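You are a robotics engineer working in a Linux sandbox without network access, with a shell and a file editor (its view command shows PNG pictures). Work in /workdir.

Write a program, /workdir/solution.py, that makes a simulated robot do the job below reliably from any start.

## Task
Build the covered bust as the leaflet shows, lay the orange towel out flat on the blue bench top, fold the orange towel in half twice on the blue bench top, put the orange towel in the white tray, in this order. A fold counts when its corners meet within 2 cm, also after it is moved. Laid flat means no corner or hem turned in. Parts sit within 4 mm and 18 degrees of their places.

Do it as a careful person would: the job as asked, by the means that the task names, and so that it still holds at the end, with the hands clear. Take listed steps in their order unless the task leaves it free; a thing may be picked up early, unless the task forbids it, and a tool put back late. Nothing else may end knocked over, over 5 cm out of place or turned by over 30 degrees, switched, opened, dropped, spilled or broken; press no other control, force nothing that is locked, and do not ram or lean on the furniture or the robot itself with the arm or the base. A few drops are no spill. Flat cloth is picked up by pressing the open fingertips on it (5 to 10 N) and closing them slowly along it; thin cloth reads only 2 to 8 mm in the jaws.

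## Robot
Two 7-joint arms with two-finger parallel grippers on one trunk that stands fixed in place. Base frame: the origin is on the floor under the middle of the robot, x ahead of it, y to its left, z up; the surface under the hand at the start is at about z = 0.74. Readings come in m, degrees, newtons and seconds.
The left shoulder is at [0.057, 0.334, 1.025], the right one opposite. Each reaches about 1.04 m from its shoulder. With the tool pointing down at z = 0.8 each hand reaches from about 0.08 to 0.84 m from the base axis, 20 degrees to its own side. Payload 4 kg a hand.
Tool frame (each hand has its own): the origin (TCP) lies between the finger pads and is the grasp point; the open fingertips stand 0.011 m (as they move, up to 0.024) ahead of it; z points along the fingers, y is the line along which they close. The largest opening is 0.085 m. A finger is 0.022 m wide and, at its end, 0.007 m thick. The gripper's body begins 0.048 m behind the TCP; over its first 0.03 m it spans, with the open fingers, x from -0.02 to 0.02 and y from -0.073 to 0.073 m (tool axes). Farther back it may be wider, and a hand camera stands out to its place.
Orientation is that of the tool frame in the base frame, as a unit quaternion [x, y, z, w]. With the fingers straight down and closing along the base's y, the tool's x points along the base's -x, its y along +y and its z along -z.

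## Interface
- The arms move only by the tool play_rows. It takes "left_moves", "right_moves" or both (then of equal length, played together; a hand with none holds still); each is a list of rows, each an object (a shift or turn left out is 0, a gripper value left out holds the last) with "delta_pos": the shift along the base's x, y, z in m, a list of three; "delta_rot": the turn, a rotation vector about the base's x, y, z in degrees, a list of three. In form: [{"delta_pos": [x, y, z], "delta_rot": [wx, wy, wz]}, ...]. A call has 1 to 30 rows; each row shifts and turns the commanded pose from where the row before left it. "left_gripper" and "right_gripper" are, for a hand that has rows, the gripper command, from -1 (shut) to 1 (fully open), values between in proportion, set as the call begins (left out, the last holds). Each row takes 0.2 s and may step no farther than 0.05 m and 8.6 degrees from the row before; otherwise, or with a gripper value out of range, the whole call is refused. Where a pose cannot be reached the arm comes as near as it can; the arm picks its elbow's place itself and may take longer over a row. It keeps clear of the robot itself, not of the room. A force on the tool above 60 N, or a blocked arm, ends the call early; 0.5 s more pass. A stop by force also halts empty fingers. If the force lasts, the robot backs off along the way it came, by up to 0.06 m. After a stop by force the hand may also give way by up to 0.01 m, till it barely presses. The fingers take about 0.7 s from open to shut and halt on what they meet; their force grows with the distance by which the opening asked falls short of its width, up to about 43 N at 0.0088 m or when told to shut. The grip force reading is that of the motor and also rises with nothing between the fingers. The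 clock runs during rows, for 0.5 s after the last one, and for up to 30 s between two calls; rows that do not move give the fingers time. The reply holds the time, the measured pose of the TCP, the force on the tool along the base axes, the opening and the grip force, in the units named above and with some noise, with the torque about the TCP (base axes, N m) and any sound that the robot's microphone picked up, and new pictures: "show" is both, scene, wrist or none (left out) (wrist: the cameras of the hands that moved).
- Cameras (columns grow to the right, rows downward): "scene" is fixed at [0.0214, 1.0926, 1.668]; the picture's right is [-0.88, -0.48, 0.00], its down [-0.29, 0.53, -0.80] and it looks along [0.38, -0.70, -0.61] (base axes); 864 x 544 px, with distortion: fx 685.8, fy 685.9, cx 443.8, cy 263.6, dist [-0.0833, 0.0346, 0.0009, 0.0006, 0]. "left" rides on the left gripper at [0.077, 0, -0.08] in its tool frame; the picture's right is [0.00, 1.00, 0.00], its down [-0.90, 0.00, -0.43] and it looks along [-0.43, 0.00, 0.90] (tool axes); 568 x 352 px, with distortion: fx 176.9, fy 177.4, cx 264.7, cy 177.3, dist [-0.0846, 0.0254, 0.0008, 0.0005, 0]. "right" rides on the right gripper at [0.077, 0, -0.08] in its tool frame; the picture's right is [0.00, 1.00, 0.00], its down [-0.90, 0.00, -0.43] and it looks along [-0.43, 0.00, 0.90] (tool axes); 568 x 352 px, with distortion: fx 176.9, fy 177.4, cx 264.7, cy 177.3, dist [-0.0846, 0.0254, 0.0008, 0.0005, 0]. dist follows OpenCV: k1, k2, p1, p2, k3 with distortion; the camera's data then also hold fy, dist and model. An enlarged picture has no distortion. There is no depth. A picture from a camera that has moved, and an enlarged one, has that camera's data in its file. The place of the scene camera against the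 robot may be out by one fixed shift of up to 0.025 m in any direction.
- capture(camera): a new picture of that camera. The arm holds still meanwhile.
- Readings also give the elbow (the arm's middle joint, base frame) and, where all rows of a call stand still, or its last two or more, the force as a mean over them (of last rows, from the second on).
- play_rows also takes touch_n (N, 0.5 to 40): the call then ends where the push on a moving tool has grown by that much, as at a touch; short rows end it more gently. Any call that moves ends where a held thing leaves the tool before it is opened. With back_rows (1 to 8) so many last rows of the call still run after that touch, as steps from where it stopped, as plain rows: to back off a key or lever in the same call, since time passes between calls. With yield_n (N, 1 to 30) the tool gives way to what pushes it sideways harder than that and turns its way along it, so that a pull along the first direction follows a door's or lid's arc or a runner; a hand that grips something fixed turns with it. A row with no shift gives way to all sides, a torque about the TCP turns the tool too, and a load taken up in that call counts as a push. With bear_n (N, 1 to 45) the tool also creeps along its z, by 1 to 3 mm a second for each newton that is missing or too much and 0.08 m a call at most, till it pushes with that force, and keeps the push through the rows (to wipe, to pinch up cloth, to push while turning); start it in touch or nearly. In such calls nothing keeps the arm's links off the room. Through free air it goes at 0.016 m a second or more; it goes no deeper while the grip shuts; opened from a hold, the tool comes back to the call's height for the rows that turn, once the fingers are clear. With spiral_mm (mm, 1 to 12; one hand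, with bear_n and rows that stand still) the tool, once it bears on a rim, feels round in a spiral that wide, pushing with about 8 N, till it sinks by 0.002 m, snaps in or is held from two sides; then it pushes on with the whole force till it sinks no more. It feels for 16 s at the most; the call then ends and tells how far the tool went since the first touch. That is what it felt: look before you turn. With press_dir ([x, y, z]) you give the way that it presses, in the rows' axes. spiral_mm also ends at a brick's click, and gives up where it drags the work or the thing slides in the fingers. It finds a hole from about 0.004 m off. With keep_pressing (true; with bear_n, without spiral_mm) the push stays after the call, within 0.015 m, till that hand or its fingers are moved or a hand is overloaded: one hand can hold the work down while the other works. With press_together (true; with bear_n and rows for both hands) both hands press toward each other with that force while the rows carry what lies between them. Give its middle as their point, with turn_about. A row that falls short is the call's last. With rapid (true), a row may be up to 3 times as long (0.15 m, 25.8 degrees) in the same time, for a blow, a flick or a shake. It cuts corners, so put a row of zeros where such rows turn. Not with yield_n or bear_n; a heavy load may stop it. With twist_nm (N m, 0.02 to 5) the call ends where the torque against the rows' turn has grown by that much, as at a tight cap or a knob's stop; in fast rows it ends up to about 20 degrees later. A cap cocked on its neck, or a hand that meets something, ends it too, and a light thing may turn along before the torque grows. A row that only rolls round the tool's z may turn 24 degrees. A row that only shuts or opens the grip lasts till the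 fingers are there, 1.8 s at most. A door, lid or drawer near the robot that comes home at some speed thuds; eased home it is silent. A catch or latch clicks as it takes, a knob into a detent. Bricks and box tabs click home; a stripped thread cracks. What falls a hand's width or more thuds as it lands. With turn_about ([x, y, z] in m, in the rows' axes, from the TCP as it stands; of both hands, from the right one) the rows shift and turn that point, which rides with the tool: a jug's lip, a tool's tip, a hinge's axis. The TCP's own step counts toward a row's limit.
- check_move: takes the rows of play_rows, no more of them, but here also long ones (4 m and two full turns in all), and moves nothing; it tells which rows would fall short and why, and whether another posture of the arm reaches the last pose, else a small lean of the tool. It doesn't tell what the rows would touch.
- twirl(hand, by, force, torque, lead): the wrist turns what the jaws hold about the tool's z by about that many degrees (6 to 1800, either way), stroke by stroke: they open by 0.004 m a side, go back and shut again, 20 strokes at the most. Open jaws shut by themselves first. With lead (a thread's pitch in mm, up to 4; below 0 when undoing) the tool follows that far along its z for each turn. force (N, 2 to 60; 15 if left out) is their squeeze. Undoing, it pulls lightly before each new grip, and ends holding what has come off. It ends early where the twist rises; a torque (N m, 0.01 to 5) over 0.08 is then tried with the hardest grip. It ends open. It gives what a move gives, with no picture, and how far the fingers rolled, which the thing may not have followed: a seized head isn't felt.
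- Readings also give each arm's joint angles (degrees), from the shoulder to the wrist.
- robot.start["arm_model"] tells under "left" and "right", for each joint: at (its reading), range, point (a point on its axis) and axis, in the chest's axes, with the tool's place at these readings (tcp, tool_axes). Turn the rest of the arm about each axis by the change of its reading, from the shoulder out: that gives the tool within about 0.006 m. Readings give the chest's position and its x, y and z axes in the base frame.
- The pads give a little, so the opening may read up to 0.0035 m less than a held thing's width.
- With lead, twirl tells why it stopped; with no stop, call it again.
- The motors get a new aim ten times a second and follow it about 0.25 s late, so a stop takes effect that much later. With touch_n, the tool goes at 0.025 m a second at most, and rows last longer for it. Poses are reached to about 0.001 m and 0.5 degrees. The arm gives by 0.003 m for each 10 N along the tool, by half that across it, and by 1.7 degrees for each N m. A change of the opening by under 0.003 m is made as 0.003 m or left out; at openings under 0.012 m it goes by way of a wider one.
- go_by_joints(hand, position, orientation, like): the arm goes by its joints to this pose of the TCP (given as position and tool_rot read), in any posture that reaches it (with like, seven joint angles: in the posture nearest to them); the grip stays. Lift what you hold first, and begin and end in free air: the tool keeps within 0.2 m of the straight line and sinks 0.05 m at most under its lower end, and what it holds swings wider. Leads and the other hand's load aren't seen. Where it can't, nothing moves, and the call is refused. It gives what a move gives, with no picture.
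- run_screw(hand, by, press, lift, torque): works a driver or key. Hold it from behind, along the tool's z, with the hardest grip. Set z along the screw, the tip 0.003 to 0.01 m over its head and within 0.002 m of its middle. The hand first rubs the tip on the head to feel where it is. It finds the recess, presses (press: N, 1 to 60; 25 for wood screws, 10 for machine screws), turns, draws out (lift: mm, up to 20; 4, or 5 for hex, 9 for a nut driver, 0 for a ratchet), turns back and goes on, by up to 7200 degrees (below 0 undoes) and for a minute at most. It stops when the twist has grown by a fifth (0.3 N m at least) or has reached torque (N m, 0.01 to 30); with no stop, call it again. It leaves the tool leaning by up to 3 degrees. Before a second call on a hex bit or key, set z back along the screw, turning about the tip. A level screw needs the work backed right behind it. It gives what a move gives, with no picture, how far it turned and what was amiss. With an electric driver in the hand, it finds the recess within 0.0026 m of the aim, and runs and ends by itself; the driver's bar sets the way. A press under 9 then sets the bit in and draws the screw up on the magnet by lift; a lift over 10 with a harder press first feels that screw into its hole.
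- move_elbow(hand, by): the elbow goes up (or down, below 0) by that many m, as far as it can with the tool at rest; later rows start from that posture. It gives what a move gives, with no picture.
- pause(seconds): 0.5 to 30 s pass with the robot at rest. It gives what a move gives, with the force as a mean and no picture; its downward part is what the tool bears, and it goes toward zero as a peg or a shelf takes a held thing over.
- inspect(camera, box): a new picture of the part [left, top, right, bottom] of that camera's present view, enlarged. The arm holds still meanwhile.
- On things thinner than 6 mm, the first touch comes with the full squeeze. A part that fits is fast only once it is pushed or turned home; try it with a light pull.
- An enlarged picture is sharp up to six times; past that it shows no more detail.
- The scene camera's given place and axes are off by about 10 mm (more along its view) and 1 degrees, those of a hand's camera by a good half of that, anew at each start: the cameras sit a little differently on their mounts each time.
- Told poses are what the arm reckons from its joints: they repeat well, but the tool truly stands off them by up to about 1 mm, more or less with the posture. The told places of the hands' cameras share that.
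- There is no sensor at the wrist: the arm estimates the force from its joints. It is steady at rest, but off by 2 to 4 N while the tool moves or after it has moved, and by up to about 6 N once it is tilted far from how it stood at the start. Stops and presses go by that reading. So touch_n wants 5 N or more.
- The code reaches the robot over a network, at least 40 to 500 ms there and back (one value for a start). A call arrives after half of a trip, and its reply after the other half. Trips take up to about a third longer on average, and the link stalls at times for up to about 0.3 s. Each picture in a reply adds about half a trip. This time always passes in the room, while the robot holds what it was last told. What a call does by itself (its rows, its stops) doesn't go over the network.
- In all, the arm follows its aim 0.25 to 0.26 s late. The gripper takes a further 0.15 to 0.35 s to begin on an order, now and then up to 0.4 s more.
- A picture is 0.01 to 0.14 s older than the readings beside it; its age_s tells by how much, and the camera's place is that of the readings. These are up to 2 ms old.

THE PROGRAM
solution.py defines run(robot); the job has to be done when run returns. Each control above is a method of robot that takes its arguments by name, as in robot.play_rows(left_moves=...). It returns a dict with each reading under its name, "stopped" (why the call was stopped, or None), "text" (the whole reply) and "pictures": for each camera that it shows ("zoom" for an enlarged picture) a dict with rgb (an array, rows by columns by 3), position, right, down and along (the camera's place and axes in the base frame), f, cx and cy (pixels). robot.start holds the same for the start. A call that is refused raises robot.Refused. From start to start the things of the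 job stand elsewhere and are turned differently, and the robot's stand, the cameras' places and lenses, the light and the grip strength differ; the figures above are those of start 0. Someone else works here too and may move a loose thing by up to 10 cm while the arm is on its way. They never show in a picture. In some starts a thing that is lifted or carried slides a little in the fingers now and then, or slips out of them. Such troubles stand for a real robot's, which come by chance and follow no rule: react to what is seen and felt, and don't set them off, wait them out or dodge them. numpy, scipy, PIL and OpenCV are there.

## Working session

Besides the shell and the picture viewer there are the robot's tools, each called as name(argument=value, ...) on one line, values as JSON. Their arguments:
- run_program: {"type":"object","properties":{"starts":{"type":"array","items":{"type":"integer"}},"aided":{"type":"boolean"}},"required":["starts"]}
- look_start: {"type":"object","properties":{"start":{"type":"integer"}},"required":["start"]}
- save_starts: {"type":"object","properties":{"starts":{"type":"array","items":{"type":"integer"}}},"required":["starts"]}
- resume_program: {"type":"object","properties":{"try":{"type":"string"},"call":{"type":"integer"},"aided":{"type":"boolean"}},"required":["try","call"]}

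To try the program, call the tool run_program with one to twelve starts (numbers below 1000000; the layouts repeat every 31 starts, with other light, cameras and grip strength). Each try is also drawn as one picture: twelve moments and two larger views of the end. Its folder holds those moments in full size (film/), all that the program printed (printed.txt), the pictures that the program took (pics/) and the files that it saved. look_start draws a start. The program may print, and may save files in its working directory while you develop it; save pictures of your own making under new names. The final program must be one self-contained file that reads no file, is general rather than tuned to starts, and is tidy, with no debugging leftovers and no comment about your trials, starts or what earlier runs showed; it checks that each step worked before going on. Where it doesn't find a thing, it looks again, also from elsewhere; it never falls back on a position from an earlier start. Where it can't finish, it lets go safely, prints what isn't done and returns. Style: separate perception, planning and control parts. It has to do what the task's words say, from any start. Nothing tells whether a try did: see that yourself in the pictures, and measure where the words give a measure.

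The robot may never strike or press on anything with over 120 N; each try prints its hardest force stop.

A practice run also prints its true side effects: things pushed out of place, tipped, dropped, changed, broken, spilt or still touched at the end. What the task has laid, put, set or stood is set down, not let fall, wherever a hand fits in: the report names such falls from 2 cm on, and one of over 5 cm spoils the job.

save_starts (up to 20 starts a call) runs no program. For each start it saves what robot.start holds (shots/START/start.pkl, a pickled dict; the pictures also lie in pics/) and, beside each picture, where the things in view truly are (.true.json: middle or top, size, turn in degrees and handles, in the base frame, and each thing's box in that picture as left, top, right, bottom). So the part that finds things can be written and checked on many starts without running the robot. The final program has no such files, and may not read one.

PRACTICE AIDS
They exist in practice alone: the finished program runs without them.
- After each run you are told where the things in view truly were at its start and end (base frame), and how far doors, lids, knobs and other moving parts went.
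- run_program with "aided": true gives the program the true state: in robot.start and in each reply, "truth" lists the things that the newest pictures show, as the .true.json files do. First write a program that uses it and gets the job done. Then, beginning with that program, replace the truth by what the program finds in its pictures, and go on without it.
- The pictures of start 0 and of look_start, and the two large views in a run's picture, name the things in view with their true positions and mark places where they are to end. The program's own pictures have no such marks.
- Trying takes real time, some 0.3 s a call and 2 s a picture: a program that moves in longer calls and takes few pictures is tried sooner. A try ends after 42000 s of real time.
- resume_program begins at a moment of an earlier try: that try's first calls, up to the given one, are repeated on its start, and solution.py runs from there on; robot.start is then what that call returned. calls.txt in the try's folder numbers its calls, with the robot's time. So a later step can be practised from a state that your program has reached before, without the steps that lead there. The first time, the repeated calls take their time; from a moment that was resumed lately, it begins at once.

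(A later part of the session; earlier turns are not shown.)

```bash
cd /workdir && cat src/30_cloth.py src/50_control.py src/55_work.py
```

```text
# ======================================================================================
# Perception: the towel
# ======================================================================================

TOWEL_WIDTH, TOWEL_LENGTH = 0.274, 0.375  # the stripes run beside the short hems
# hems: the directions of the two edges that leave the tip; striped: which of them has the stripes beside it;
# score: how much it looks like one of the towel's own corners rather than the end of a fold
Corner = namedtuple("Corner", "tip hems striped score")
Box = namedtuple("Box", "corners axes sides")  # corners: near left, near right, far right, far left


class Cloth:
    """The towel's outline and stripes, as a view from above shows them."""

    def __init__(self, view, near, height=0.002):
        self.grid = grid = Grid(near[:2] - 0.35, near[:2] + 0.35, 0.001)
        orange, stripes = (grid.draw(view, view.shows(material, 1), height) for material in ("cloth", "stripe"))
        body = cv2.morphologyEx(orange, cv2.MORPH_OPEN, grid.disc(0.008))
        orange &= cv2.dilate(cv2.morphologyEx(body, cv2.MORPH_CLOSE, grid.disc(0.045)), grid.disc(0.01))
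        banded = orange | stripes & cv2.morphologyEx(orange, cv2.MORPH_CLOSE, grid.disc(0.09))
        patches = contours_of(cv2.medianBlur(cv2.morphologyEx(banded, cv2.MORPH_CLOSE, disc(5)), 3))
        patch = max(patches, key=cv2.contourArea, default=np.zeros((1, 1, 2), np.int32))
        self.mask = cv2.fillPoly(np.zeros_like(orange), [patch], 1)
        self.stripes = self.mask & stripes
        self.outline = grid.outline(patch)
        self.area = self.mask.sum() * grid.cell ** 2
        self.middle = grid.spots(self.mask).mean(axis=0)
        in_sight = cv2.erode(grid.draw(view, np.ones(view.rgb.shape[:2], np.uint8), height), disc(9), borderValue=0)
        self.whole = bool(grid.sample(in_sight, self.outline).all())

    def edge(self, index, way, start, end):
        """The outline's points between those distances from one of its points, going that way round."""
        points = self.outline[(index + way * np.arange(int(2 * end / self.grid.cell))) % len(self.outline)]
        far = np.maximum.accumulate(np.linalg.norm(points - points[0], axis=1))
        return points[(far >= min(start, far[-1])) & (far <= end)]

    @cached_property
    def corners(self):
        """The points of the outline, the likest to one of the towel's own corners first."""
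        ahead, behind = (np.roll(self.outline, steps, axis=0) for steps in (-18, 18))
        bulge = np.linalg.norm((ahead + behind) / 2 - self.outline, axis=1) * self.grid.sample(self.mask, (ahead + behind) / 2)
        peaks = np.nonzero((bulge > 0.007) & (bulge == maximum_filter1d(bulge, 31, mode="wrap")))[0]
        peaks = peaks[np.diff(peaks, prepend=-9) > 8]
        return sorted(map(self.corner_at, peaks), key=lambda corner: -corner.score)

    def corner_at(self, index):
        tip = self.outline[index]
        edges = [self.edge(index, way, 0.004, 0.026) for way in (1, -1)]
        hems = np.array([unit(edge[len(edge) // 2:].mean(axis=0) - edge[:len(edge) // 2 + 1].mean(axis=0)) for edge in edges])
        bend = np.degrees(np.arccos(np.clip(hems[0] @ hems[1], -1, 1)))
        blunt = 0.0
        if 30 < bend < 150:
            reach = np.linalg.solve(np.c_[hems[0], -hems[1]], edges[1].mean(axis=0) - edges[0].mean(axis=0))[0]
            blunt = np.linalg.norm(edges[0].mean(axis=0) + reach * hems[0] - tip)

        def striped(along, inside):
            spots = np.array(list(product(np.linspace(*along, 12), np.linspace(*inside, 12))))
            return [self.grid.sample(self.stripes, tip + spots @ order).mean() for order in (hems, hems[::-1])]

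        crossing = striped((0.022, 0.05), (0.004, 0.022))
        score = (np.exp(-((bend - 90) / 35) ** 2 - (blunt / 0.008) ** 2) * min(max(crossing) / 0.35 + 0.05, 1)
                 * (1 - min(crossing)) ** 2 * (1 - striped((0.002, 0.018), (0.002, 0.018))[0]) ** 4)
        return Corner(tip, hems, int(np.argmin(crossing)), float(score))

    def hem_from(self, corner, hem):
        """The outline from the corner on for as long as it runs smoothly, and so still is that hem."""
        index = np.linalg.norm(self.outline - corner.tip, axis=1).argmin()
        points = self.edge(index, 1 - 2 * hem, 0, TOWEL_WIDTH)[::6]
        ways = np.array([heading(b - a) for a, b in zip(points, points[3:])]) - heading(corner.hems[hem])
        kinks = (np.abs(wrap(ways[3:] - ways[:-3])) > 28) | (np.abs(wrap(ways[3:])) > 45)
        return points[:np.argmax(np.r_[kinks, True]) + 4]

    @cached_property
    def box(self):
        """The least rectangle round the outline, with its axes (about along x and y) and its sides along them."""
        middle, _, angle = cv2.minAreaRect(self.outline.astype(np.float32))
        axes = turned(np.eye(2), wrap(angle, 90))
        sides = np.ptp(self.outline @ axes.T, axis=0)
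        return Box(middle + np.array([[-1, 1], [-1, -1], [1, -1], [1, 1]]) * sides / 2 @ axes, axes, sides)

    def shortfall(self, side):
        """How far the outline stays inside that side of its box (near, right, far, left), along the side."""
        return cKDTree(self.outline).query(np.linspace(*self.box.corners[[side, (side + 1) % 4]], 25))[0]

    @cached_property
    def corner_gaps(self):
        """How far the outline stays from each corner of its quadrilateral."""
        return cKDTree(self.outline).query(self.quadrilateral[0])[0]

    def nearest_inside(self, spot, inset):
        """The point nearest to the spot that lies so far inside the outline."""
        spots = self.grid.spots(cv2.distanceTransform(self.mask, cv2.DIST_L2, 5) * self.grid.cell >= inset)
        return spots[np.linalg.norm(spots - spot, axis=1).argmin()]

    @cached_property
    def quadrilateral(self):
        """The four corners in which the outline's straightened sides meet, and how far the outline is off them."""
        corners = self.box.corners
        for _ in range(3):
            gaps = np.array([distance_to_segment(self.outline, a, b) for a, b in zip(corners, np.roll(corners, -1, axis=0))])
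            sides = [self.outline[gaps.argmin(axis=0) == side].astype(np.float32) for side in range(4)]
            if min(map(len, sides)) < 20:
                return corners, np.inf
            lines = [cv2.fitLine(side, cv2.DIST_L1, 0, 1e-4, 1e-4).reshape(2, 2) for side in sides]
            corners = np.array([a[1] + a[0] * np.linalg.lstsq(np.c_[a[0], -b[0]], b[1] - a[1], rcond=None)[0][0]
                                for a, b in zip(lines[-1:] + lines[:-1], lines)])
        return corners, max(gaps.min(axis=0).max(), cKDTree(self.outline).query(corners)[0].max())

    def measures(self, depth, breadth, slack, misfit):
        """Whether the outline is a rectangle of that size along x and y."""
        corners, off = self.quadrilateral
        sides = np.linalg.norm(corners - np.roll(corners, 1, axis=0), axis=1)
        return self.whole and off < misfit and np.abs(sides - [depth, breadth] * 2).max() < slack

    def lies_flat(self):
        return self.measures(TOWEL_WIDTH, TOWEL_LENGTH, 0.008, 0.008)

    def lies_open(self):
        """Whether the towel lies across the bench with no more than a hem or a corner turned in."""
        return self.area > 0.84 * TOWEL_WIDTH * TOWEL_LENGTH and np.abs(self.box.sides - [TOWEL_WIDTH, TOWEL_LENGTH]).max() < 0.05

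    def lies_halved(self):
        return self.measures(TOWEL_WIDTH / 2, TOWEL_LENGTH, 0.009, 0.009)

    def lies_quartered(self):
        return any(self.measures(*sides, 0.016, 0.011) for sides in permutations((TOWEL_WIDTH / 2, TOWEL_LENGTH / 2)))

    def still_at(self, view, spot):
        """Whether a later view shows the towel round that spot as this one did."""
        spots = spot + np.array(list(product(np.linspace(-0.035, 0.035, 15), repeat=2)))
        orange, bare = (self.grid.sample(self.grid.draw(view, mask, 0.004), spots)
                        for mask in (view.shows("cloth"), view.shows("bench") & (view.tone[..., 2] > -0.6)))
        changed = np.where(self.grid.sample(self.mask, spots), bare, orange)
        return changed.mean() < 0.2


def distance_to_segment(points, start, end):
    shares = np.clip((points - start) @ (end - start) / max((end - start) @ (end - start), 1e-12), 0, 1)
    return np.linalg.norm(points - start - shares[:, None] * (end - start), axis=1)



# ======================================================================================
# Control
# ======================================================================================

FULL_OPENING = 0.085
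HOME = {hand: (np.array([0.38, side * 0.33, 1.09]), np.array([side * 90.0, 0, 0])) for hand, side in SIDE.items()}
DOWN = [0, 0, -1]
EASY_POSTURE = [0, 10, 0, 95, 0, 75, 75]


def gripper_command(opening):
    return float(np.clip(2 * opening / FULL_OPENING - 1, -1, 1))


class Arms:
    """Moves the two hands along waypoints (position, attitude) and keeps their latest readings."""

    def __init__(self, robot):
        self.robot = robot
        self.reading = robot.start
        self.lens = {hand: robot.start["pictures"][hand] for hand in SIDE}
        self.mount = {hand: np.zeros(6) for hand in SIDE}
        self.bench_tone = {hand: np.zeros(3) for hand in SIDE}
        self.yaw = {hand: heading(self.position(hand) - SHOULDER[hand])
                    + side * (165 - self.reading[hand + "_joint angles"][6]) for hand, side in SIDE.items()}

    def position(self, hand):
        return np.array(self.reading[hand + "_position"])

    def rotation(self, hand):
        return Rotation.from_quat(self.reading[hand + "_tool_rot"])

    def attitude(self, hand):
        return tool_attitude(self.rotation(hand), self.yaw[hand])

    def waypoint(self, hand):
        return self.position(hand), self.attitude(hand)

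    def width(self, hand):
        return self.reading[hand + "_width"]

    def force(self, hand):
        return np.array(self.reading[hand + "_force"])

    def _rows(self, paths, step, turn):
        """Rows that take the hands through their waypoints together, and where they end."""
        now = {hand: self.waypoint(hand) for hand in paths}
        rows = {hand: [] for hand in paths}
        for waypoints in zip(*paths.values()):
            goal = {hand: (now[hand][0] if position is None else np.array(position, float),
                           now[hand][1] if attitude is None else np.r_[attitude, 0.0, 0.0][:3])
                    for hand, (position, attitude) in zip(paths, waypoints)}
            count = max(1, *(int(np.ceil(max(np.linalg.norm(goal[hand][0] - now[hand][0]) / step,
                                             np.linalg.norm(goal[hand][1] - now[hand][1]) / turn)))
                             for hand in paths))
            for hand in paths:
                attitudes = np.linspace(now[hand][1], goal[hand][1], count + 1)
                for before, after in zip(attitudes, attitudes[1:]):
                    change = tool_rotation(after) * tool_rotation(before).inv()
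                    rows[hand].append({"delta_pos": ((goal[hand][0] - now[hand][0]) / count).tolist(),
                                       "delta_rot": change.as_rotvec(degrees=True).tolist()})
            now = goal
        return rows, now

    def follow(self, paths, step=0.045, turn=8.0, opening=None, rest=0, **options):
        """Play paths {hand: waypoints}; None in a waypoint keeps that part. True if all got to their ends."""
        rows, ends = self._rows(paths, step, turn)
        for hand in paths:
            rows[hand] += [{"delta_pos": [0, 0, 0]}] * rest
            if opening is not None:
                options[hand + "_gripper"] = gripper_command(opening)
        chunk = 20 if any(abs(ends[hand][1][0] - self.yaw[hand]) > 150 for hand in paths) else 30
        for first in range(0, len(rows[hand]), chunk):
            moves = {hand + "_moves": rows[hand][first:first + chunk] for hand in paths}
            self.reading = self.robot.play_rows(**moves, **options)
            for hand in paths:
                self.yaw[hand] = self.attitude(hand)[0]
            if self.reading["stopped"]:
                return False
        return all(np.linalg.norm(self.position(hand) - position) < 0.012
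                   and np.linalg.norm(self.attitude(hand) - attitude) < 5 for hand, (position, attitude) in ends.items())

    def go(self, hand, position=None, attitude=None, **options):
        return self.follow({hand: [(position, attitude)]}, **options)

    def shift(self, hand, by, **options):
        return self.go(hand, self.position(hand) + by, **options)

    def grip(self, hands, opening, rest=1, **options):
        """Set the opening with the hands at rest."""
        for hand in hands:
            options[hand + "_moves"] = [{"delta_pos": [0, 0, 0]}] * rest
            options[hand + "_gripper"] = gripper_command(opening)
        self.reading = self.robot.play_rows(**options)

    def pinch(self, pinches):
        """Press the open fingertips down and gather the cloth for the pinches {hand: pinch}, which have one opening."""
        opening, steps = next(iter(pinches.values())).opening, 4
        self.grip(pinches, opening, rest=5, bear_n=7, press_dir=DOWN)
        for step in range(1, steps + 1):
            orders = {hand + "_gripper": gripper_command(opening * (1 - step / steps)) for hand in pinches}
            for hand, pinch in pinches.items():
                orders[hand + "_moves"] = [{"delta_pos": [*(pinch.inward * opening / 2 / steps).tolist(), 0]}, {"delta_pos": [0, 0, 0]}]
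            self.reading = self.robot.play_rows(**orders, bear_n=7, press_dir=DOWN)

    def unpinch(self, hands, opening):
        """Open the fingers with a light press, which spreads again what they had gathered."""
        for share in np.linspace(0, 1, 4):
            self.grip(hands, share * opening, rest=2 + (share == 0), bear_n=4, press_dir=DOWN)

    def drag(self, shifts, opening):
        """Press the fingertips lightly on the cloth and slide it by the shifts {hand: shift}."""
        self.grip(shifts, opening, rest=4, bear_n=5, press_dir=DOWN)
        orders = {hand + "_moves": [{"delta_pos": [*(shift / 10).tolist(), 0]}] * 10 for hand, shift in shifts.items()}
        self.reading = self.robot.play_rows(**orders, bear_n=5, press_dir=DOWN)

    def hold_down(self, hand):
        """Press the shut fingers down until the hand is next moved."""
        self.grip([hand], 0, rest=4, bear_n=8, press_dir=DOWN, keep_pressing=True)

    def tension(self):
        """Twice the pull of what the hands hold between them."""
        return (self.force("right") - self.force("left")) @ unit(self.position("left") - self.position("right"))

    def can_follow(self, paths):
        rows, _ = self._rows(paths, 0.2, 40)
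        try:
            text = self.robot.check_move(**{hand + "_moves": rows[hand] for hand in paths})["text"]
        except self.robot.Refused:
            return False
        return "short" not in text

    def set_down(self):
        """Lower whatever the hands hold until it bears on something, and open them."""
        hands = [hand for hand in SIDE if self.width(hand) > 0.0008 and self.reading[hand + "_finger_force"] > 10]
        if hands:
            self.follow({hand: [(at_height(self.position(hand), 0.03), None)] for hand in hands}, step=0.005, touch_n=7)
            self.grip(hands, FULL_OPENING, rest=4)

    def go_home(self):
        """Raise both hands and draw them in, and undo any awkward posture of the arms."""
        self.follow({hand: [(np.r_[self.position(hand)[:2], max(self.position(hand)[2], 1.0)], None),
                            (HOME[hand][0], [self.yaw[hand]])] for hand in SIDE})
        for hand, (position, attitude) in HOME.items():
            try:
                self.reading = self.robot.go_by_joints(hand=hand, position=position.tolist(), like=EASY_POSTURE,
                                                       orientation=tool_rotation(attitude).as_quat().tolist())
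                self.yaw[hand] = attitude[0]
            except self.robot.Refused:
                self.go(hand, position, attitude)

    def look(self, hand, target, radius):
        """An enlarged view of the hand's camera that takes in that radius round the target."""
        lens, rotation = self.lens[hand], self.rotation(hand)
        local = (rotation.inv().apply(target - self.position(hand)) - CAMERA_PLACE) @ CAMERA_AXES
        flat = local[:2] / local[2]
        flat *= 1 + lens["dist"][0] * (flat @ flat) + lens["dist"][1] * (flat @ flat) ** 2
        size = np.array(lens["rgb"].shape[1::-1])
        half = np.clip(radius * lens["f"] / local[2], size[1] / 12, size[1] / 2)
        middle = np.clip(flat * lens["f"] + [lens["cx"], lens["cy"]], half, size - half)
        return self._enlarge(hand, np.r_[middle - half, middle + half])

    def look_around(self, hand):
        """Four overlapping views that take in what the hand's camera sees clear of the fingers."""
        return [self._enlarge(hand, np.array([left, top, left + 216, top + 134]))
                for top in (0, 100) for left in (70, 244)]

    def _enlarge(self, hand, box):
        reply = self.robot.inspect(camera=hand, box=np.round(box).astype(int).tolist())
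        return View(reply["pictures"]["zoom"], self.mount[hand], self.bench_tone[hand])


# ======================================================================================
# Job: knowing the bench and getting about it
# ======================================================================================

# yaw, lean forward, lean outward, and the spots that the left and the right camera look at
SURVEY = [(30, 0, 0, (0.58, 0.12), (0.58, -0.33)), (95, 12, 0, (0.60, 0.30), (0.60, -0.22)),
          (170, 20, 0, (0.60, 0.45), (0.60, -0.08)), (240, 10, 0, (0.58, 0.30), (0.58, -0.22)),
          (180, 15, 0, (0.58, 0.10), (0.58, -0.38)), (100, 12, 10, (0.62, 0.48), (0.58, -0.12))]


class Workplace:
    """What is known of the things on the bench, and the hands' ways round them."""

    def __init__(self, arms):
        self.arms = arms
        self.plan = None
        self.poses = dict.fromkeys((STAND, *PARTS, COVER))
        self.built = []

    def survey(self, stations=SURVEY):
        """Look the bench over with both hands. The first look also calibrates their cameras."""
        arms, pictures = self.arms, {hand: [] for hand in SIDE}
        arms.go_home()
        for yaw, forward, outward, *spots in stations:
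            arms.follow({hand: [viewpoint(at_height(spot, 0), [side * yaw, forward, side * outward], 0.38, 12)]
                         for (hand, side), spot in zip(SIDE.items(), spots)}, rest=1)
            for hand in SIDE:
                pictures[hand].append([view.picture for view in arms.look_around(hand)])
        arms.follow({hand: [HOME[hand]] for hand in SIDE})
        if self.plan is None:
            for hand in SIDE:
                arms.mount[hand] = fit_mount(pictures[hand])
                arms.bench_tone[hand] = find_bench_tone(sum(pictures[hand], []))
        views = [View(picture, arms.mount[hand], arms.bench_tone[hand])
                 for hand in SIDE for picture in sum(pictures[hand], [])]
        self.plan = BenchPlan(views)
        for thing, old in self.poses.items():
            if thing is STAND and old is not None:
                found = find(views, thing)
                old[:2] = old[:2] if found is None else found[:2]
            elif thing not in self.built:
                self.poses[thing] = find(views, thing)
                debug('surveyed', thing, self.poses[thing])

    def obstacles(self, *but):
        columns = [self.plan.columns()]
        for thing, pose in self.poses.items():
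            if thing in self.built and thing not in but:
                columns.append(columns_of(thing, *seat_pose(thing, self.poses[STAND])))
            elif thing not in but and pose is not None:
                columns.append(columns_of(thing, pose))
        return np.vstack(columns)

    def travel(self, hand, goal, held=None, load=np.zeros((0, 4)), **options):
        """Go to the waypoint over whatever stands in between. The load is balls in the tool frame."""
        balls = np.vstack([hand_balls(max(self.arms.width(hand), options.get("opening", 0))), load])
        path = route(hand, self.arms.waypoint(hand), goal, balls, self.obstacles(held))
        arrived = self.arms.follow({hand: path}, rest=1, **options)
        if not arrived: debug(f'travel short {goal} {self.arms.waypoint(hand)} {self.arms.reading[hand + "_joint angles"]}')
        return arrived

    def view_of(self, hand, spot, radius, height=0.3, aside=(0, 0)):
        """A view of the spot from that height and that far aside, or from as near there as the hand gets."""
        target = at_height(spot, 0.02)
        for extra in (0, 0.05, 0.1):
            goal = best_viewpoint(hand, target, np.r_[aside, height + extra], self.arms.yaw[hand], self.obstacles())
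            if goal is not None:
                self.travel(hand, goal, opening=FULL_OPENING)
                break
        return self.arms.look(hand, target, radius)
```

```bash
cd /workdir && cat src/40_plan.py src/60_bust.py
```

```text
# ======================================================================================
# Planning: reach, clearance, viewpoints and routes
# ======================================================================================
# A waypoint is (position, attitude). Obstacles are upright columns, rows of [x, y, radius, top].

SHOULDER = {"left": np.array([0.058, 0.334, 1.025]), "right": np.array([0.058, -0.334, 1.025])}
UPPER_ARM, FOREARM, WRIST_TO_TOOL = 0.421, 0.314, 0.3095
FINGERTIP = 0.022


def unwound(hand, position, attitude):
    """The same attitude, with its yaw taken from the one turn that the wrist can roll through."""
    middle = heading(position - SHOULDER[hand]) + SIDE[hand] * 170
    return np.r_[middle + wrap(attitude[0] - middle), attitude[1:]]


def reachable(hand, position, attitude):
    """Whether the waypoint suits the arm's length and the wrist's bend and roll, with the elbow up."""
    along = tool_rotation(attitude).apply(UP)
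    wrist = position - along * WRIST_TO_TOOL - SHOULDER[hand]
    span, outward = np.linalg.norm(wrist), unit(wrist)
    if not 0.27 < span < 0.728:
        return False
    ahead = (span ** 2 + FOREARM ** 2 - UPPER_ARM ** 2) / (2 * span * FOREARM)
    forearm = ahead * outward - np.sqrt(1 - ahead ** 2) * unit(UP - outward[2] * outward)
    roll = SIDE[hand] * (attitude[0] - heading(position - SHOULDER[hand]))
    return forearm @ along > -0.36 and 15 < roll < 310


def leaned_to_reach(hand, position, attitude):
    """The waypoint, with the fingers leaned away from the shoulder as far as the arm's length asks."""
    outward = np.r_[0, unit((position - SHOULDER[hand])[:2])]
    leans = [attitude + lean * outward for lean in range(0, 60, 3)]
    return position, next((lean for lean in leans if reachable(hand, position, lean)), attitude)


def hand_balls(opening):
    """The hand, as balls [x, y, z, radius] in the tool frame."""
    half = opening / 2
    side = np.array([[0, half + 0.002, 0.008, 0.012], [0, half + 0.005, -0.015, 0.012],
                     [0, half + 0.018, -0.035, 0.018], [0, 0.052, -0.06, 0.022],
                     [0.082, 0.008, -0.09, 0.026], [0.055, 0.02, -0.165, 0.03]])
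    trunk = [[0, 0, -0.085, 0.04], [0, 0, -0.13, 0.045], [0, 0, -0.18, 0.048], [0, 0, -0.24, 0.05], [0, 0, -0.31, 0.055]]
    return np.vstack([side, side * [1, -1, 1, 1], trunk])


def columns_of(thing, pose, level=0.0):
    """Columns that enclose a thing."""
    balls = thing.solid.balls
    centres = placed(balls[:, :3], pose, level)
    if thing is HEAD:
        return np.c_[centres[:, :2], balls[:, 3], centres[:, 2] + balls[:, 3]]
    if thing is NECK:
        return np.c_[placed([[-0.002, 0, 0], [0.014, 0, 0]], pose)[:, :2], [0.02, 0.019], BENCH_Z + level + np.array([0.048, 0.064])]
    body = [*pose[:2], np.linalg.norm(balls[:, :2], axis=1).max() + 0.002, centres[:, 2].max()]
    return np.array([body, [*pose[:2], 0.014 if thing is COVER else 0.004, body[3] + 0.022]])


def clearance(waypoint, balls, columns):
    """The least gap between the obstacles and these balls of the tool frame."""
    centres = waypoint[0] + tool_rotation(waypoint[1]).apply(balls[:, :3])
    beside = np.linalg.norm(centres[:, None, :2] - columns[:, :2], axis=2) - columns[:, 2]
    above = centres[:, None, 2] - columns[:, 3]
    return (np.hypot(np.maximum(beside, 0), np.maximum(above, 0)) - balls[:, 3:]).min(initial=1.0)


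def route(hand, start, goal, balls, columns):
    """Waypoints up, across and down to the goal, at the least height that clears the obstacles."""
    shares = np.linspace(0, 1, 2 + int(np.linalg.norm((goal[0] - start[0])[:2]) / 0.02 + abs(goal[1] - start[1])[0] / 15))
    needed = min(0.015, *(clearance(end, balls, columns) - 0.002 for end in (start, goal)))
    for height in np.arange(max(start[0][2], goal[0][2]), 1.15, 0.015):
        path = [leaned_to_reach(hand, np.r_[(start[0] + share * (goal[0] - start[0]))[:2], height],
                                start[1] + share * (goal[1] - start[1])) for share in shares]
        if min(clearance(waypoint, balls, columns) for waypoint in path) >= needed:
            break
    return [path[0], path[len(path) // 2], path[-1], goal]


def viewpoint(target, attitude, distance, lean=0.0):
    """The waypoint from which the hand's camera sees the target at that distance, so far off the tool's axis."""
    sight = np.array([-np.sin(np.radians(lean)), 0, np.cos(np.radians(lean))])
    attitude = np.r_[attitude, 0.0, 0.0][:3]
    return target - tool_rotation(attitude).apply(CAMERA_PLACE + sight * distance), attitude


def best_viewpoint(hand, target, offset, near_yaw, columns):
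    """A waypoint that puts the camera about at that offset from the target, with a clear sight of it."""
    options = []
    for yaw in SIDE[hand] * np.arange(30, 300, 15):
        for lean, back in product(range(0, 50, 10), (0, 0.04, 0.08, 0.14, 0.2)):
            outward = unit((target - SHOULDER[hand])[:2])
            attitude = np.r_[yaw, lean * outward]
            camera = target + offset - np.r_[back * outward, 0]
            x, y, z = tool_rotation(attitude).inv().apply(target - camera)
            askew = max(abs(np.degrees(np.arctan2(-x, z)) - 10) - 12, 0) + max(abs(np.degrees(np.arctan2(y, z))) - 15, 0)
            options.append((abs(yaw - near_yaw) / 10 + lean / 5 + 2 * askew + 400 * back,
                            camera - tool_rotation(attitude).apply(CAMERA_PLACE), attitude))
    for _, position, attitude in sorted(options, key=lambda option: option[0]):
        if reachable(hand, position, attitude) and clearance((position, attitude), hand_balls(0.085), columns) > 0.015:
            return position, attitude
    return None


# ======================================================================================
# Planning: grasps of the bust's parts and the cover
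# ======================================================================================

STAND_PEG = -0.0218
# point: of the tool, in the thing's frame; seat: where the thing's origin ends, along the stand's nose and up;
# peg: the height of the peg or step that it goes over
Hold = namedtuple("Hold", "point width opening turns seat peg")
HOLDS = {
    PLINTH: Hold([0, 0, 0.026], 0.046, 0.066, range(0, 360, 90), (STAND_PEG, 0.020), 0.014),
    NECK: Hold([0.0062, 0, 0.034], 0.0372, 0.058, (0, 180), (STAND_PEG, 0.042), 0.020),
    HEAD: Hold([0.005, 0, 0.030], 0.040, 0.060, (0, 180), (STAND_PEG + 0.0137, 0.090), 0.016),
    COVER: Hold([0, 0, 0.174], 0.027, 0.060, range(0, 360, 15), (0, 0.014), 0.006),
}


def seat_pose(thing, stand):
    along, level = HOLDS[thing].seat
    return np.r_[stand[:2] + along * direction(stand[2]), stand[2]], level


def hand_on(hand, thing, grasp, pose, level=0.0):
    """The waypoint of a hand that has that grasp (an attitude in the thing's frame) of a thing at that pose."""
    position = placed(HOLDS[thing].point, pose, level)
    return position, unwound(hand, position, np.r_[grasp[0] + pose[2], turned(grasp[1:], pose[2])])


def choose_grasp(hand, thing, pose, goal, level, rise, columns):
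    """The grasp with which the hand is best clear and within reach where it takes the thing and where it sets it.

    Returns the grasp, the goal with the yaw that suits it, and the gap that is left.
    """
    balls, best = hand_balls(HOLDS[thing].opening), (-np.inf, None, None, -1.0)
    goal_yaws = {360: [0], 90: [0, 90, 180, 270], 0: range(0, 360, 30)}[thing.period]
    for turn, pitch, roll in product(HOLDS[thing].turns, (0, 12, -12, 24, -24), (0, 6, -6) if thing.period else (0,)):
        grasp = np.r_[turn, turned([pitch, roll], turn)]
        taking = hand_on(hand, thing, grasp, pose)
        if not reachable(hand, taking[0] + 0.03 * UP, taking[1]):
            continue
        gap_taking = clearance(taking, balls, columns)
        for extra in goal_yaws:
            setting = hand_on(hand, thing, grasp, goal + [0, 0, extra], level)
            if reachable(hand, setting[0] + rise * UP, setting[1]):
                gap = min(gap_taking, clearance(setting, balls, columns))
                score = 1000 * min(gap, 0.02) - abs(pitch) / 6 - abs(roll) - abs(setting[1][0] - taking[1][0]) / 100
                if score > best[0]:
                    best = score, grasp, goal + [0, 0, extra], gap
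    return best[1:]


def probe_offsets():
    """Offsets (along and across the fingers' width) at which to feel for a peg, the likeliest first."""
    offsets = 0.0022 * np.array([(i + j / 2, 0.866 * j) for i in range(-5, 6) for j in range(-3, 4)])
    odds = np.linalg.norm(offsets / [0.007, 0.005], axis=1)
    return offsets[np.argsort(odds)][:np.sum(odds < 1)]


def free_spots(plan, columns):
    """Spots in front of the left arm with room round them, the roomiest first."""
    spots = np.array(list(product(np.arange(0.4, 0.68, 0.03), np.arange(0.0, 0.62, 0.03))))
    gaps = (np.linalg.norm(spots[:, None] - columns[:, :2], axis=2) - columns[:, 2]).min(axis=1, initial=1.0)
    return spots[np.argsort(-np.minimum(gaps, plan.room(spots) + 0.03))]


def grasps_of_fallen(points):
    """Firm grasps (waypoint, width, flaw) with level jaws of a thing with these points on its surface."""
    middle, grasps = points.mean(axis=0), []
    pads = np.array(list(product(np.arange(-0.04, 0.041, 0.005), np.arange(-0.05, 0.03, 0.005))))
    for yaw, pitch in product(range(0, 180, 10), range(-60, 61, 12)):
        attitude = np.r_[yaw, pitch * direction(yaw)]
        tool = tool_rotation(attitude)
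        local = tool.inv().apply(points - middle)
        beside, ahead = (local[:, ::2] - pads[:, None]).transpose(2, 0, 1)
        outside = np.maximum(np.abs(beside) - 0.011, ahead - FINGERTIP)
        for pad, edge, depth in zip(pads, outside, ahead):
            firm, loose = local[edge < -0.002], local[edge < 0.003]
            if len(firm) < 12 or depth.min() < -0.04:
                continue
            touches = [np.average(firm, axis=0, weights=np.exp(side * firm[:, 1] / 0.0007)) for side in (1, -1)]
            width = np.ptp(firm[:, 1])
            slope, skew = np.ptp(loose[:, 1]) - width, np.linalg.norm((touches[0] - touches[1])[::2])
            if 0.006 < width < 0.064 and slope < 0.004 and skew < 0.002 + 0.2 * width:
                centre = np.mean(touches, axis=0)
                position = middle + tool.apply([pad[0], centre[1], pad[1]])
                flaw = 2 * slope + skew + 0.15 * np.linalg.norm(centre)
                grasps += [((position, attitude + [turn, 0, 0]), width, flaw) for turn in (0, 180)]
    return sorted(grasps, key=lambda grasp: grasp[2])


def over_bench(waypoint, opening):
    """Whether fingertips, knuckles and camera stay above the bench."""
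    tips = [[x, side * (opening / 2 + 0.007), FINGERTIP + 0.002, 0.001] for x in (-0.011, 0.011) for side in (1, -1)]
    balls = np.vstack([tips, hand_balls(opening) + [0, 0, 0, 0.002]])
    balls = balls[(balls[:, 2] > FINGERTIP) | (balls[:, 2] < -0.02)]
    return (waypoint[0][2] + tool_rotation(waypoint[1]).apply(balls[:, :3])[:, 2] - balls[:, 3]).min() > BENCH_Z


def righting_moves(hand, thing, rotation, shift, spot, columns):
    """Moves (taking, setting, width) that stand a fallen part up on the spot, or else lay it there the handy way round."""
    def handy(waypoint, opening):
        return (over_bench(waypoint, opening) and reachable(hand, waypoint[0] + 0.06 * UP, waypoint[1])
                and np.linalg.norm(waypoint[1][1:]) < 65 and clearance(waypoint, hand_balls(opening), columns) > 0.004)

    surface = thing.solid.surface()
    grasps = [((position, unwound(hand, position, attitude)), width)
              for (position, attitude), width, _ in grasps_of_fallen(rotation.apply(surface) + shift)]
    grasps = [(taking, width) for taking, width in grasps if handy(taking, width + 0.018)]
    turn = heading(SHOULDER[hand][:2] - spot) - heading(rotation.apply(UP))
    upright = [(Rotation.from_euler("z", yaw, degrees=True), BENCH_Z) for yaw in range(0, 360, 30)]
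    lying = [(Rotation.from_euler("z", turn, degrees=True) * rotation, BENCH_Z - rotation.apply(surface)[:, 2].min())]
    for goals in (upright, lying):
        for taking, width in grasps:
            settings = []
            for goal, height in goals:
                change = goal * rotation.inv()
                position = change.apply(taking[0] - shift) + np.r_[spot, height]
                attitude = unwound(hand, position, tool_attitude(change * tool_rotation(taking[1]), 0))
                if np.linalg.norm(attitude[1:]) > 65:
                    break
                if handy((position, attitude), width + 0.018):
                    settings.append((position, attitude))
            if settings:
                yield taking, min(settings, key=lambda end: np.linalg.norm((end[1] - taking[1]) * [0.3, 1, 1])), width


# ======================================================================================
# Job: the bust
# ======================================================================================


class Bust:
    """Builds the bust on its stand with the left hand and covers it."""

    hand = "left"
    order = (*PARTS, COVER)

    def __init__(self, place):
        self.place, self.arms, self.poses = place, place.arms, place.poses
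        self.nose_seen = False

    def build(self):
        built = self.place.built
        for _ in range(16):
            goal = self.check_stand()
            if len(built) == len(self.order):
                return
            self.add(self.order[len(built)], goal)
        raise Trouble(f"the {self.order[min(len(built), 3)].name} could not be put in its place")

    def sight(self, thing):
        """Look at the thing from above, and more widely if it is not at its last place. Returns the view, or None."""
        near = {STAND: 0.1, COVER: 0.14}.get(thing, 0.06)
        for radius in (near, near + 0.12, near) if self.poses[thing] is not None else ():
            view = self.place.view_of(self.hand, self.poses[thing], radius, 0.36 if thing is COVER else 0.3)
            others = [pose for other, pose in self.poses.items()
                      if other in PARTS and other not in (thing, *self.place.built) and pose is not None]
            pose = find([view], thing, taken=others)
            debug('sight', thing, pose)
            if pose is not None:
                moved = np.linalg.norm(pose[:2] - self.poses[thing][:2])
                self.poses[thing] = pose if thing is not STAND else np.r_[pose[:2], self.poses[thing][2]]
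                if moved < 0.03:
                    return view
            elif radius > near:
                break
        return None

    def locate(self, thing):
        """Find the thing wherever it is, and stand it up if it has fallen over. Returns a view of it."""
        view = self.sight(thing)
        for _ in range(3):
            if view is None:
                self.place.survey(SURVEY[1:4])
                view = self.sight(thing)
            if view is None and thing in PARTS:
                self.poses[thing] = None
                self.stand_up(thing)
                view = self.sight(thing)
        if view is None:
            raise Trouble(f"the {thing.name} was not found upright")
        return view

    def covered(self):
        """Whether the cover shows on the stand."""
        view = self.place.view_of(self.hand, self.poses[STAND], 0.14, 0.4)
        debug('cover check', COVER, find([view], COVER, 0.014), 0.014)
        return not gone(view, COVER, *seat_pose(COVER, self.poses[STAND]))

    def check_stand(self):
        """Look at the stand and at what was last put on it. Returns the pose that the next thing is to have."""
        built = self.place.built
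        if COVER in built:
            if self.covered():
                return None
            built.remove(COVER)
        view = self.locate(STAND)
        nose = nose_heading(view, self.poses[STAND])
        if nose is not None and not (self.nose_seen and abs(wrap(nose - self.poses[STAND][2])) < 3):
            self.poses[STAND][2], self.nose_seen = nose, True
        debug(f'nose {nose}')
        if not self.nose_seen:
            raise Trouble("the lettering of the stand was not found")
        while built and not self.shows_seated(view, built[-1]):
            view = self.place.view_of(self.hand, self.poses[STAND], 0.07, 0.25, (-0.04, 0))
            if not self.shows_seated(view, built[-1]):
                self.poses[built.pop()] = None
        thing = self.order[len(built)]
        goal, level = seat_pose(thing, self.poses[STAND])
        peg = None if thing is COVER else find_peg(view, goal, level + HOLDS[thing].peg)
        debug(f'peg {None if peg is None else 1000 * (peg - goal[:2])}')
        return goal if peg is None else np.r_[peg, goal[2]]

    def shows_seated(self, view, part):
        pose, level = seat_pose(part, self.poses[STAND])
        inside = silhouette(view, part, pose, level, 0.003)
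        share = (mask_of(view, part)[::3, ::3] & inside).sum() / max(inside.sum(), 1)
        debug(f'seated {part.name} {share:.2f}')
        return share > 0.7

    def add(self, thing, goal):
        """One try at taking the thing and setting it in its place."""
        arms, hand, place, hold = self.arms, self.hand, self.place, HOLDS[thing]
        rise, level = 0.16 if thing is COVER else hold.peg + 0.03, hold.seat[1]
        self.locate(thing)
        grasp, goal, gap = choose_grasp(hand, thing, self.poses[thing], goal, level, rise, place.obstacles(thing, *place.built))
        debug(f'grasp {grasp} gap {gap:.3f}')
        if gap < 0.002:
            self.make_room(thing)
            return
        position, attitude = hand_on(hand, thing, grasp, goal, level) if self.pick(thing, grasp) else (None, None)
        if position is None:
            return
        if (self.carry(thing, (position + rise * UP, attitude))
                and not gone(arms.look(hand, at_height(self.poses[STAND], 0.02), 0.09), STAND, self.poses[STAND])
                and self.insert(thing, position)):
            self.let_go(thing)
            debug('released', thing, goal, level)
            place.built.append(thing)
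        elif self.holds(thing):
            if np.linalg.norm((arms.position(hand) - position)[:2]) < 0.02:
                arms.go(hand, np.r_[arms.position(hand)[:2], position[2] + rise], step=0.01)
            self.put_down(thing, grasp, self.poses[thing])
        else:
            debug('LOST')
            arms.go(hand, at_height(arms.position(hand), max(0.24, arms.position(hand)[2] - BENCH_Z)), opening=FULL_OPENING)

    def holds(self, thing):
        return abs(self.arms.width(self.hand) - HOLDS[thing].width) < 0.006

    def pick(self, thing, grasp):
        """Close the hand on the upright thing. False if it is not where it was seen."""
        arms, hand, hold = self.arms, self.hand, HOLDS[thing]
        position, attitude = hand_on(hand, thing, grasp, self.poses[thing])
        above = (0.04 if thing is COVER else thing.height + 0.045 - hold.point[2]) * UP
        if not self.place.travel(hand, (position + above, attitude), opening=hold.opening):
            arms.go_home()
            return False
        if gone(arms.look(hand, position, 0.06), thing, self.poses[thing]):
            debug('gone')
            return False
        if arms.follow({hand: [(position + 0.6 * above, attitude), (position, attitude)]}, step=0.01, touch_n=10):
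            arms.grip([hand], hold.width + 0.003, rest=2)
            arms.grip([hand], 0, rest=3)
            debug('gripped')
            if self.holds(thing):
                return True
        self.let_go(thing)
        return False

    def carry(self, thing, goal):
        arms, hand, balls = self.arms, self.hand, thing.solid.balls
        turn = Rotation.from_euler("z", self.poses[thing][2], degrees=True)
        load = np.c_[(arms.rotation(hand).inv() * turn).apply(balls[:, :3] - HOLDS[thing].point), balls[:, 3] + 0.002]
        arrived = self.place.travel(hand, goal, thing, load, step=0.025, turn=6)
        debug(f'carried {arrived}')
        return arrived and self.holds(thing)

    def insert(self, thing, seat):
        """Feel for the seat with the held thing, straight down so as not to tip it, and press it home.

        The thing may have slid in the fingers, so a stop well below another one also counts as the seat.
        """
        arms, hand, depth = self.arms, self.hand, HOLDS[thing].peg
        if not arms.go(hand, seat + (depth + 0.025) * UP, step=0.005, touch_n=8):
            arms.shift(hand, 0.02 * UP)
            return False
        stops, offsets = [], list(turned(probe_offsets(), arms.yaw[hand]))
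        while offsets and self.holds(thing):
            spot = seat[:2] + offsets.pop(0)
            highest = max([height for height, _ in stops], default=depth)
            arms.go(hand, np.r_[spot, arms.position(hand)[2]], rest=1)
            arms.go(hand, np.r_[spot, seat[2] - 0.001], step=0.002, touch_n=7)
            debug(f'probe {(spot - seat[:2]) * 1000} {1000 * (arms.position(hand) - seat)}')
            for force, sunk in ((15, 0.001), (22, 0.003)) if thing in PARTS else ():
                if arms.position(hand)[2] < seat[2] + highest - sunk:
                    arms.grip([hand], 0, rest=6, bear_n=force, press_dir=DOWN)
                    debug(f'pressed {1000 * (arms.position(hand) - seat)}')
            height = arms.position(hand)[2] - seat[2]
            if height < max(0.5 * depth, highest - 0.7 * depth):
                return height > -0.012 and self.holds(thing)
            stops.append((height, spot - seat[:2]))
            lowest, offset = min(stops, key=lambda stop: stop[0])
            if lowest < height - 0.7 * depth and len(stops) < 30:
                offsets.insert(0, offset)
            arms.go(hand, np.r_[spot, seat[2] + height + depth + 0.003], step=0.01)
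        return False

    def let_go(self, thing):
        self.arms.grip([self.hand], HOLDS[thing].opening, rest=4)
        self.arms.shift(self.hand, 0.06 * UP, step=0.02)

    def put_down(self, thing, grasp, pose):
        """Stand the held thing on the bench."""
        position, attitude = hand_on(self.hand, thing, grasp, pose)
        self.carry(thing, (position + 0.04 * UP, attitude))
        self.arms.go(self.hand, position - 0.004 * UP, attitude, step=0.003, touch_n=7)
        self.let_go(thing)
        self.poses[thing] = pose

    def make_room(self, thing):
        """Move away the loose thing that stands nearest to this one, or else this one itself."""
        place = self.place
        loose = [other for other in self.order if other not in place.built and self.poses[other] is not None]
        loose.sort(key=lambda other: (other is thing, np.linalg.norm(self.poses[other][:2] - self.poses[thing][:2])))
        for other in loose:
            self.locate(other)
            pose, columns = self.poses[other], place.obstacles(other)
            spot = free_spots(place.plan, place.obstacles())[0]
            grasp, goal, gap = choose_grasp(self.hand, other, pose, np.r_[spot, pose[2]], 0.0, 0.03, columns)
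            if gap > 0.002 and self.pick(other, grasp):
                self.put_down(other, grasp, goal)
                return

    def stand_up(self, part):
        """One try at finding a fallen part and standing it up."""
        arms, hand, place = self.arms, self.hand, self.place
        for spot in sorted(place.plan.patches(part.material), key=lambda spot: np.linalg.norm(spot - [0.5, 0.25]))[:4]:
            if not reachable(hand, *leaned_to_reach(hand, at_height(spot, 0.1), np.array([120.0, 0, 0]))):
                continue
            views = [place.view_of(hand, spot, 0.07, 0.24, 0.13 * direction(angle)) for angle in (90, 180, 270)]
            fallen = find_fallen(views + [place.view_of(hand, spot, 0.07)], part, spot)
            debug(f'fallen {spot * 1000} {None if fallen is None else (fallen[0].apply(UP) * 100, fallen[1] * 1000)}', part, np.r_[spot, 0])
            if fallen is None:
                continue
            columns = place.obstacles(part)
            free = free_spots(place.plan, columns)[0]
            moves = righting_moves(hand, part, *fallen, free, columns)
            for taking, setting, width in islice(moves, 25):
                back = [end[0] - 0.06 * tool_rotation(end[1]).apply(UP) for end in (taking, setting)]
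                high = [(at_height(end[0], 0.14), end[1]) for end in (taking, setting)]
                if arms.can_follow({hand: [high[0], taking, *high, setting]}):
                    break
            else:
                continue
            debug(f'righting {taking} {setting} {width}')
            if not (place.travel(hand, (back[0], taking[1]), opening=width + 0.018) or arms.go(hand, back[0], taking[1])):
                return
            arms.go(hand, *taking, step=0.008, touch_n=10)
            arms.grip([hand], width + 0.003, rest=2)
            arms.grip([hand], 0, rest=3)
            debug('righting grip')
            if arms.width(hand) > width / 2:
                arms.shift(hand, 0.06 * UP, step=0.02)
                load = np.array([[0, 0, 0.01, 0.06]])
                if place.travel(hand, (setting[0] + 0.025 * UP, setting[1]), part, load, step=0.025, turn=6):
                    arms.go(hand, setting[0] - 0.004 * UP, step=0.004, touch_n=6)
            debug(f'righting set {1000 * (arms.position(hand) - setting[0])}')
            arms.grip([hand], min(width + 0.03, FULL_OPENING), rest=4)
            arms.shift(hand, -0.07 * arms.rotation(hand).apply(UP), step=0.015)
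            self.poses[part] = np.r_[free, 0]
            return
```

```bash
cd /workdir && cat dev/e15.py dev/dbg.py dev/d1.py dev/cr.py tools/lay.py mk.sh tools/final.py
```

```text
def packet():
    c=np.array(TRUTH['orange towel']['own_corners'])*1000;c=c[np.argsort(c[:,2])];return (c-np.r_[c[0,:2],740]).round().astype(int).tolist()
def endview(T):
    A=T.arms;T.see();log('PACKET',packet());save(cv2.resize(A.look('right' if T.near[1]<=0 else 'left',at_height(T.near,0),0.15).rgb[:,108:460],(330,330)),'end')
def run(robot):
    S,A,P=setup(robot);T=Towel(P);T.folds=1;v=variant();T.near=np.array([T.site.front+0.13,T.site.middle])
    c=T.see();op,mode=[(0.065,'seq'),(0.07,'sim'),(0.055,'lift')][v%3]
    f=second_fold(c,T.site);holds={h:(p._replace(opening=op),w) for h,(p,w) in f.holds.items()};pin={h:p for h,(p,w) in holds.items()}
    T.come_down(c,holds)
    if mode=='sim': A.pinch(pin)
    else:
        A.shift('left',0.03*UP,step=0.015)
        A.pinch({'right':pin['right']})
        if mode=='lift': A.shift('right',0.012*UP,step=0.006)
        wrist(A,'left','ridge',0.07)
        A.shift('left',-0.03*UP,step=0.01);A.pinch({'left':pin['left']})
    wrist(A,'left','pinched',0.07)
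    log(A.follow(f.hoist,step=0.02,turn=6,rest=2),A.width('left'),A.width('right'));log(A.follow(f.lay,step=0.015));wrist(A,'right','laid',0.12)
    T.let_go(SIDE,(1,0));T.folds=2;T.near=np.array([T.site.front+0.13,T.site.middle]);endview(T)

import pickle,time
TRUTH={};G={};LOG=open('log.txt','w',buffering=1)
def log(*a): print(*a,file=LOG)
np.set_printoptions(precision=1,suppress=True,linewidth=200)
class Spy:
    """dev wrapper: keeps truth, prints stops"""
    def __init__(s,r):
        s._r=r;s.Refused=r.Refused;s.start=dict(r.start);s.note(r.start);s.n=0;s.last=r.start
        if 'left_position' not in s.start or not {'left','right','scene'}<=set(s.start.get('pictures') or {}):
            pics={h:s.note(r.capture(camera=h))['pictures'][h] for h in('left','right','scene')}
            s.start=dict(r.pause(seconds=0.5));s.start['pictures']=pics;s.n=4
        G['spy']=s
    def note(s,r):
        for t in r.get('truth') or []: TRUTH[t['name']+('_top' if 'top' in t else '')]=t
        if 'left_position' in r: s.last=r
        if r.get('stopped'): log('  STOP',r['time_s'],r['stopped'].split('; the comm')[0])
        return r
    def __getattr__(s,n):
        f=getattr(s._r,n)
        def call(**k):
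            s.n+=1;return s.note(f(**k))
        return call
def st(A,h):
    r=A.reading;return f"t={r['time_s']} p={r[h+'_position']} F={r[h+'_force']} w={r[h+'_width']} ff={r[h+'_finger_force']}"
def tw():
    t=TRUTH['orange towel'];c=np.array(t['own_corners']);d=np.linalg.norm(c[:,None]-c,axis=2)*1000;return f"{np.round(1000*(c-[0,0,.74])).astype(int).tolist()} open {t['lies_open']} top {1000*(t['top_z']-.74):.0f}"+(f" SPREAD {d.max():.0f}" if d.max()<80 else f" PAIRS {np.sort(d,1)[:,1].max():.0f}" if np.sort(d,1)[:,1].max()<50 else '')
NAMES={'stand':'bust stand','cover':'clear dust cover','plinth':'walnut plinth','neck':'grey bust neck','head':'grey bust head'}
def debug(msg,thing=None,pose=None,level=0.0):
    r=G['spy'].last;o=f"#{G['spy'].n} t{r['time_s']:.0f} {msg}"
    if thing is not None:
        o+=' '+thing.name
        t=TRUTH.get(NAMES[thing.name])
        if pose is None: o+=' None'
        elif t:
            y=t['yaw']+180;q=np.array(t['centre'][:2])+direction(y)*{'head':-0.0192,'neck':-0.0062}.get(thing.name,0)
            o+=f" true-est {(q-pose[:2])*1000} z {(t['foot_top_z'][0]-0.74-level)*1000:.0f} yaw {wrap(y-pose[2],thing.period or 360) if thing is not COVER else 0:.1f} tilt {t['tilt']}"
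        else: o+=f" {pose*[1000,1000,1]}"
    log(o+f" | w {r['left_width']*1000:.1f} F {r['left_force']} j7 {r['left_joint angles'][6]:.0f}")
_v=[0]
def debug_view(view,cloth):
    _v[0]+=1;pickle.dump((view.picture,view.bench_tone,TRUTH['orange towel'],G['arms'].mount[min(SIDE,key=lambda h:np.linalg.norm(G['arms'].position(h)-view.origin))]),open(f'top{_v[0]:02d}.pkl','wb'))
    q,m=cloth.quadrilateral
    log(f"#{G['spy'].n} t{G['spy'].last['time_s']:.0f} VIEW{_v[0]} {tw()} area {cloth.area/.10275:.2f} whole {cloth.whole} misfit {m*1000:.0f} sides {np.linalg.norm(q-np.roll(q,1,0),axis=1)*1000}")
def setup(robot,bust=True):
    """survey and bust, or the state that an earlier try saved"""
    import os
    S=Spy(robot);A=G['arms']=Arms(S);P=Workplace(A)
    if robot.start['time_s']>1:
        import glob
        for f in sorted(glob.glob('/workdir/runs/*/state.pkl'))[::-1]:
            d=pickle.load(open(f,'rb'))
            if np.linalg.norm(d['poses'][0][:2]-TRUTH['blue bench top_top']['top'][:2]-[-0.055,0.29])<0.004: break
        log('state',f)
        A.mount,A.bench_tone=d['mount'],d['tone'];P.plan=BenchPlan.__new__(BenchPlan);P.plan.__dict__=d['plan'];P.plan.grid=Grid((0.15, -0.95), (1.25, 0.95), 0.005)
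        P.poses=dict(zip(P.poses,d['poses']));P.built=list(Bust.order);return S,A,P
    P.survey()
    if bust: Bust(P).build()
    pickle.dump(dict(mount=A.mount,tone=A.bench_tone,plan={k:v for k,v in P.plan.__dict__.items() if k not in('views','grid')},poses=list(P.poses.values())),open('state.pkl','wb'))
    log(f'#{S.n} BUST DONE');return S,A,P
def run(robot):
    S,A,P=setup(robot);A.go_home();T=Towel(P)
    try: T.fold_and_stow();log('DONE')
    except Trouble as e: log(e)
    A.go_home();log('covered',Bust(P).covered());A.go_home()
"""rectified towel views: cr.py COLS SCALE top*.pkl (true corners as dots)"""
import sys;sys.path.insert(0,'/workdir/dev')
from runv import *
def load(f):
    p,tone,t,mount=pickle.load(open(f,'rb'));v=View(p,mount,tone);c=np.array(t['own_corners']);return v,t,c
def rect(v,mid,h=0.003,R=(0.16,0.22),cell=0.0008):
    xs=mid[0]-np.arange(-R[0],R[0],cell);ys=mid[1]-np.arange(-R[1],R[1],cell);X,Y=np.meshgrid(xs,ys,indexing='ij')
    uv=v.pixels(np.c_[X.ravel(),Y.ravel(),np.full(X.size,0.74+h)]).reshape(*X.shape,2).astype(np.float32)
    return cv2.remap(np.ascontiguousarray(v.rgb),uv[...,0],uv[...,1],cv2.INTER_CUBIC),lambda p:(int((mid[1]+R[1]-p[1])/cell),int((mid[0]+R[0]-p[0])/cell))
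if __name__=='__main__':
    ims=[]
    for f in sys.argv[3:]:
        v,t,c=load(f);im,px=rect(v,t['centre'],R=eval(os.environ.get('R','(0.16,0.22)')))
        for p in c: cv2.circle(im,px(p),2,(0,255,0),-1)
        cv2.putText(im,f.split('/')[-2][4:]+f[-6:-4],(3,14),0,0.5,(255,255,0),1);ims.append(im)
    mont(ims,int(sys.argv[1]),scale=float(sys.argv[2]))
"""per-layer corner offsets after each fold: lay.py RUN..."""
import sys,re,glob,numpy as np
np.set_printoptions(linewidth=200,precision=1,suppress=True)
F1=[];F2=[];ST=[]
for f in sorted(sum((glob.glob(f'/workdir/runs/{r}_*/log.txt') for r in sys.argv[1:]),[])):
    c=None;act=None;ids=None;s=f.split('/')[-2]
    for l in open(f):
        if m:=re.search(r'FOLD (\d)',l):
            act='F'+m[1]
            if act=='F1': o=np.argsort(c[:,0]);n=o[:2][np.argsort(c[o[:2],1])];fa=o[2:][np.argsort(c[o[2:],1])];ids=[n[0],fa[0],fa[1],n[1]];z0=c[ids,2]
        elif 'STOW' in l or 'regrasp' in l: act='S'
        elif m:=re.search(r'#(\d+).*VIEW(\d+) (\[\[.*?\]\]).*misfit (\w+) sides (\[.*\])',l):
            c=np.array(eval(m[3]),float)
            if act and ids:
                L=c[ids];d=np.linalg.norm(L[:,None]-L,axis=2)
                if act=='F1':
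                    r=np.r_[L[0]-L[1],L[3]-L[2]];r[1]*=-1
                    print(s,f'#{m[1]} F1 top-bottom (in,out,up) right {r[:3]} left {r[3:]} flat z {z0} misfit {m[4]} {m[5]}')
                    if np.abs(r).max()<30: F1.append(r)
                else:
                    r=L-np.r_[L[:,:2].mean(0),L[:,2].min()]
                    if act=='S': r[:,:2]=np.c_[-r[:,1],r[:,0]]
                    print(s,f'#{m[1]}   {act} S{d.max():.0f} L1..4 along {r[:,0]} side {r[:,1]} z {r[:,2]} misfit {m[4]}')
                    if d.max()<30: (F2 if act=='F2' else ST).append(r.T.ravel())
            act=None
for n,a in(('F1',F1),('F2',F2),('ST',ST)):
    if a: print(n,len(a),'median',np.median(a,0),'sd',np.std(a,0))
#!/bin/bash
cd /workdir; cat src/*.py > dev/sol.py; cat src/*.py dev/dbg.py > solution.py; for f in "$@"; do cat dev/$f.py >> solution.py; done; python3 -c "import ast;ast.parse(open('solution.py').read())"
"""src -> solution.py with all debug statements stripped"""
import ast,glob
s=''.join(open(f).read() for f in sorted(glob.glob('/workdir/src/*.py')));L=s.split('\n');drop=set()
isdbg=lambda n:isinstance(n,ast.Expr) and isinstance(n.value,ast.Call) and getattr(n.value.func,'id','').startswith('debug')
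for n in ast.walk(ast.parse(s)):
    if isdbg(n) or isinstance(n,ast.If) and all(map(isdbg,n.body)) and not n.orelse: drop|=set(range(n.lineno-1,n.end_lineno))
s='\n'.join(l for i,l in enumerate(L) if i not in drop).rstrip()+'\n';ast.parse(s);assert 'debug' not in s and 'TRUTH' not in s
open('/workdir/solution.py','w').write(s);print(len(s.split('\n')),'lines')
```

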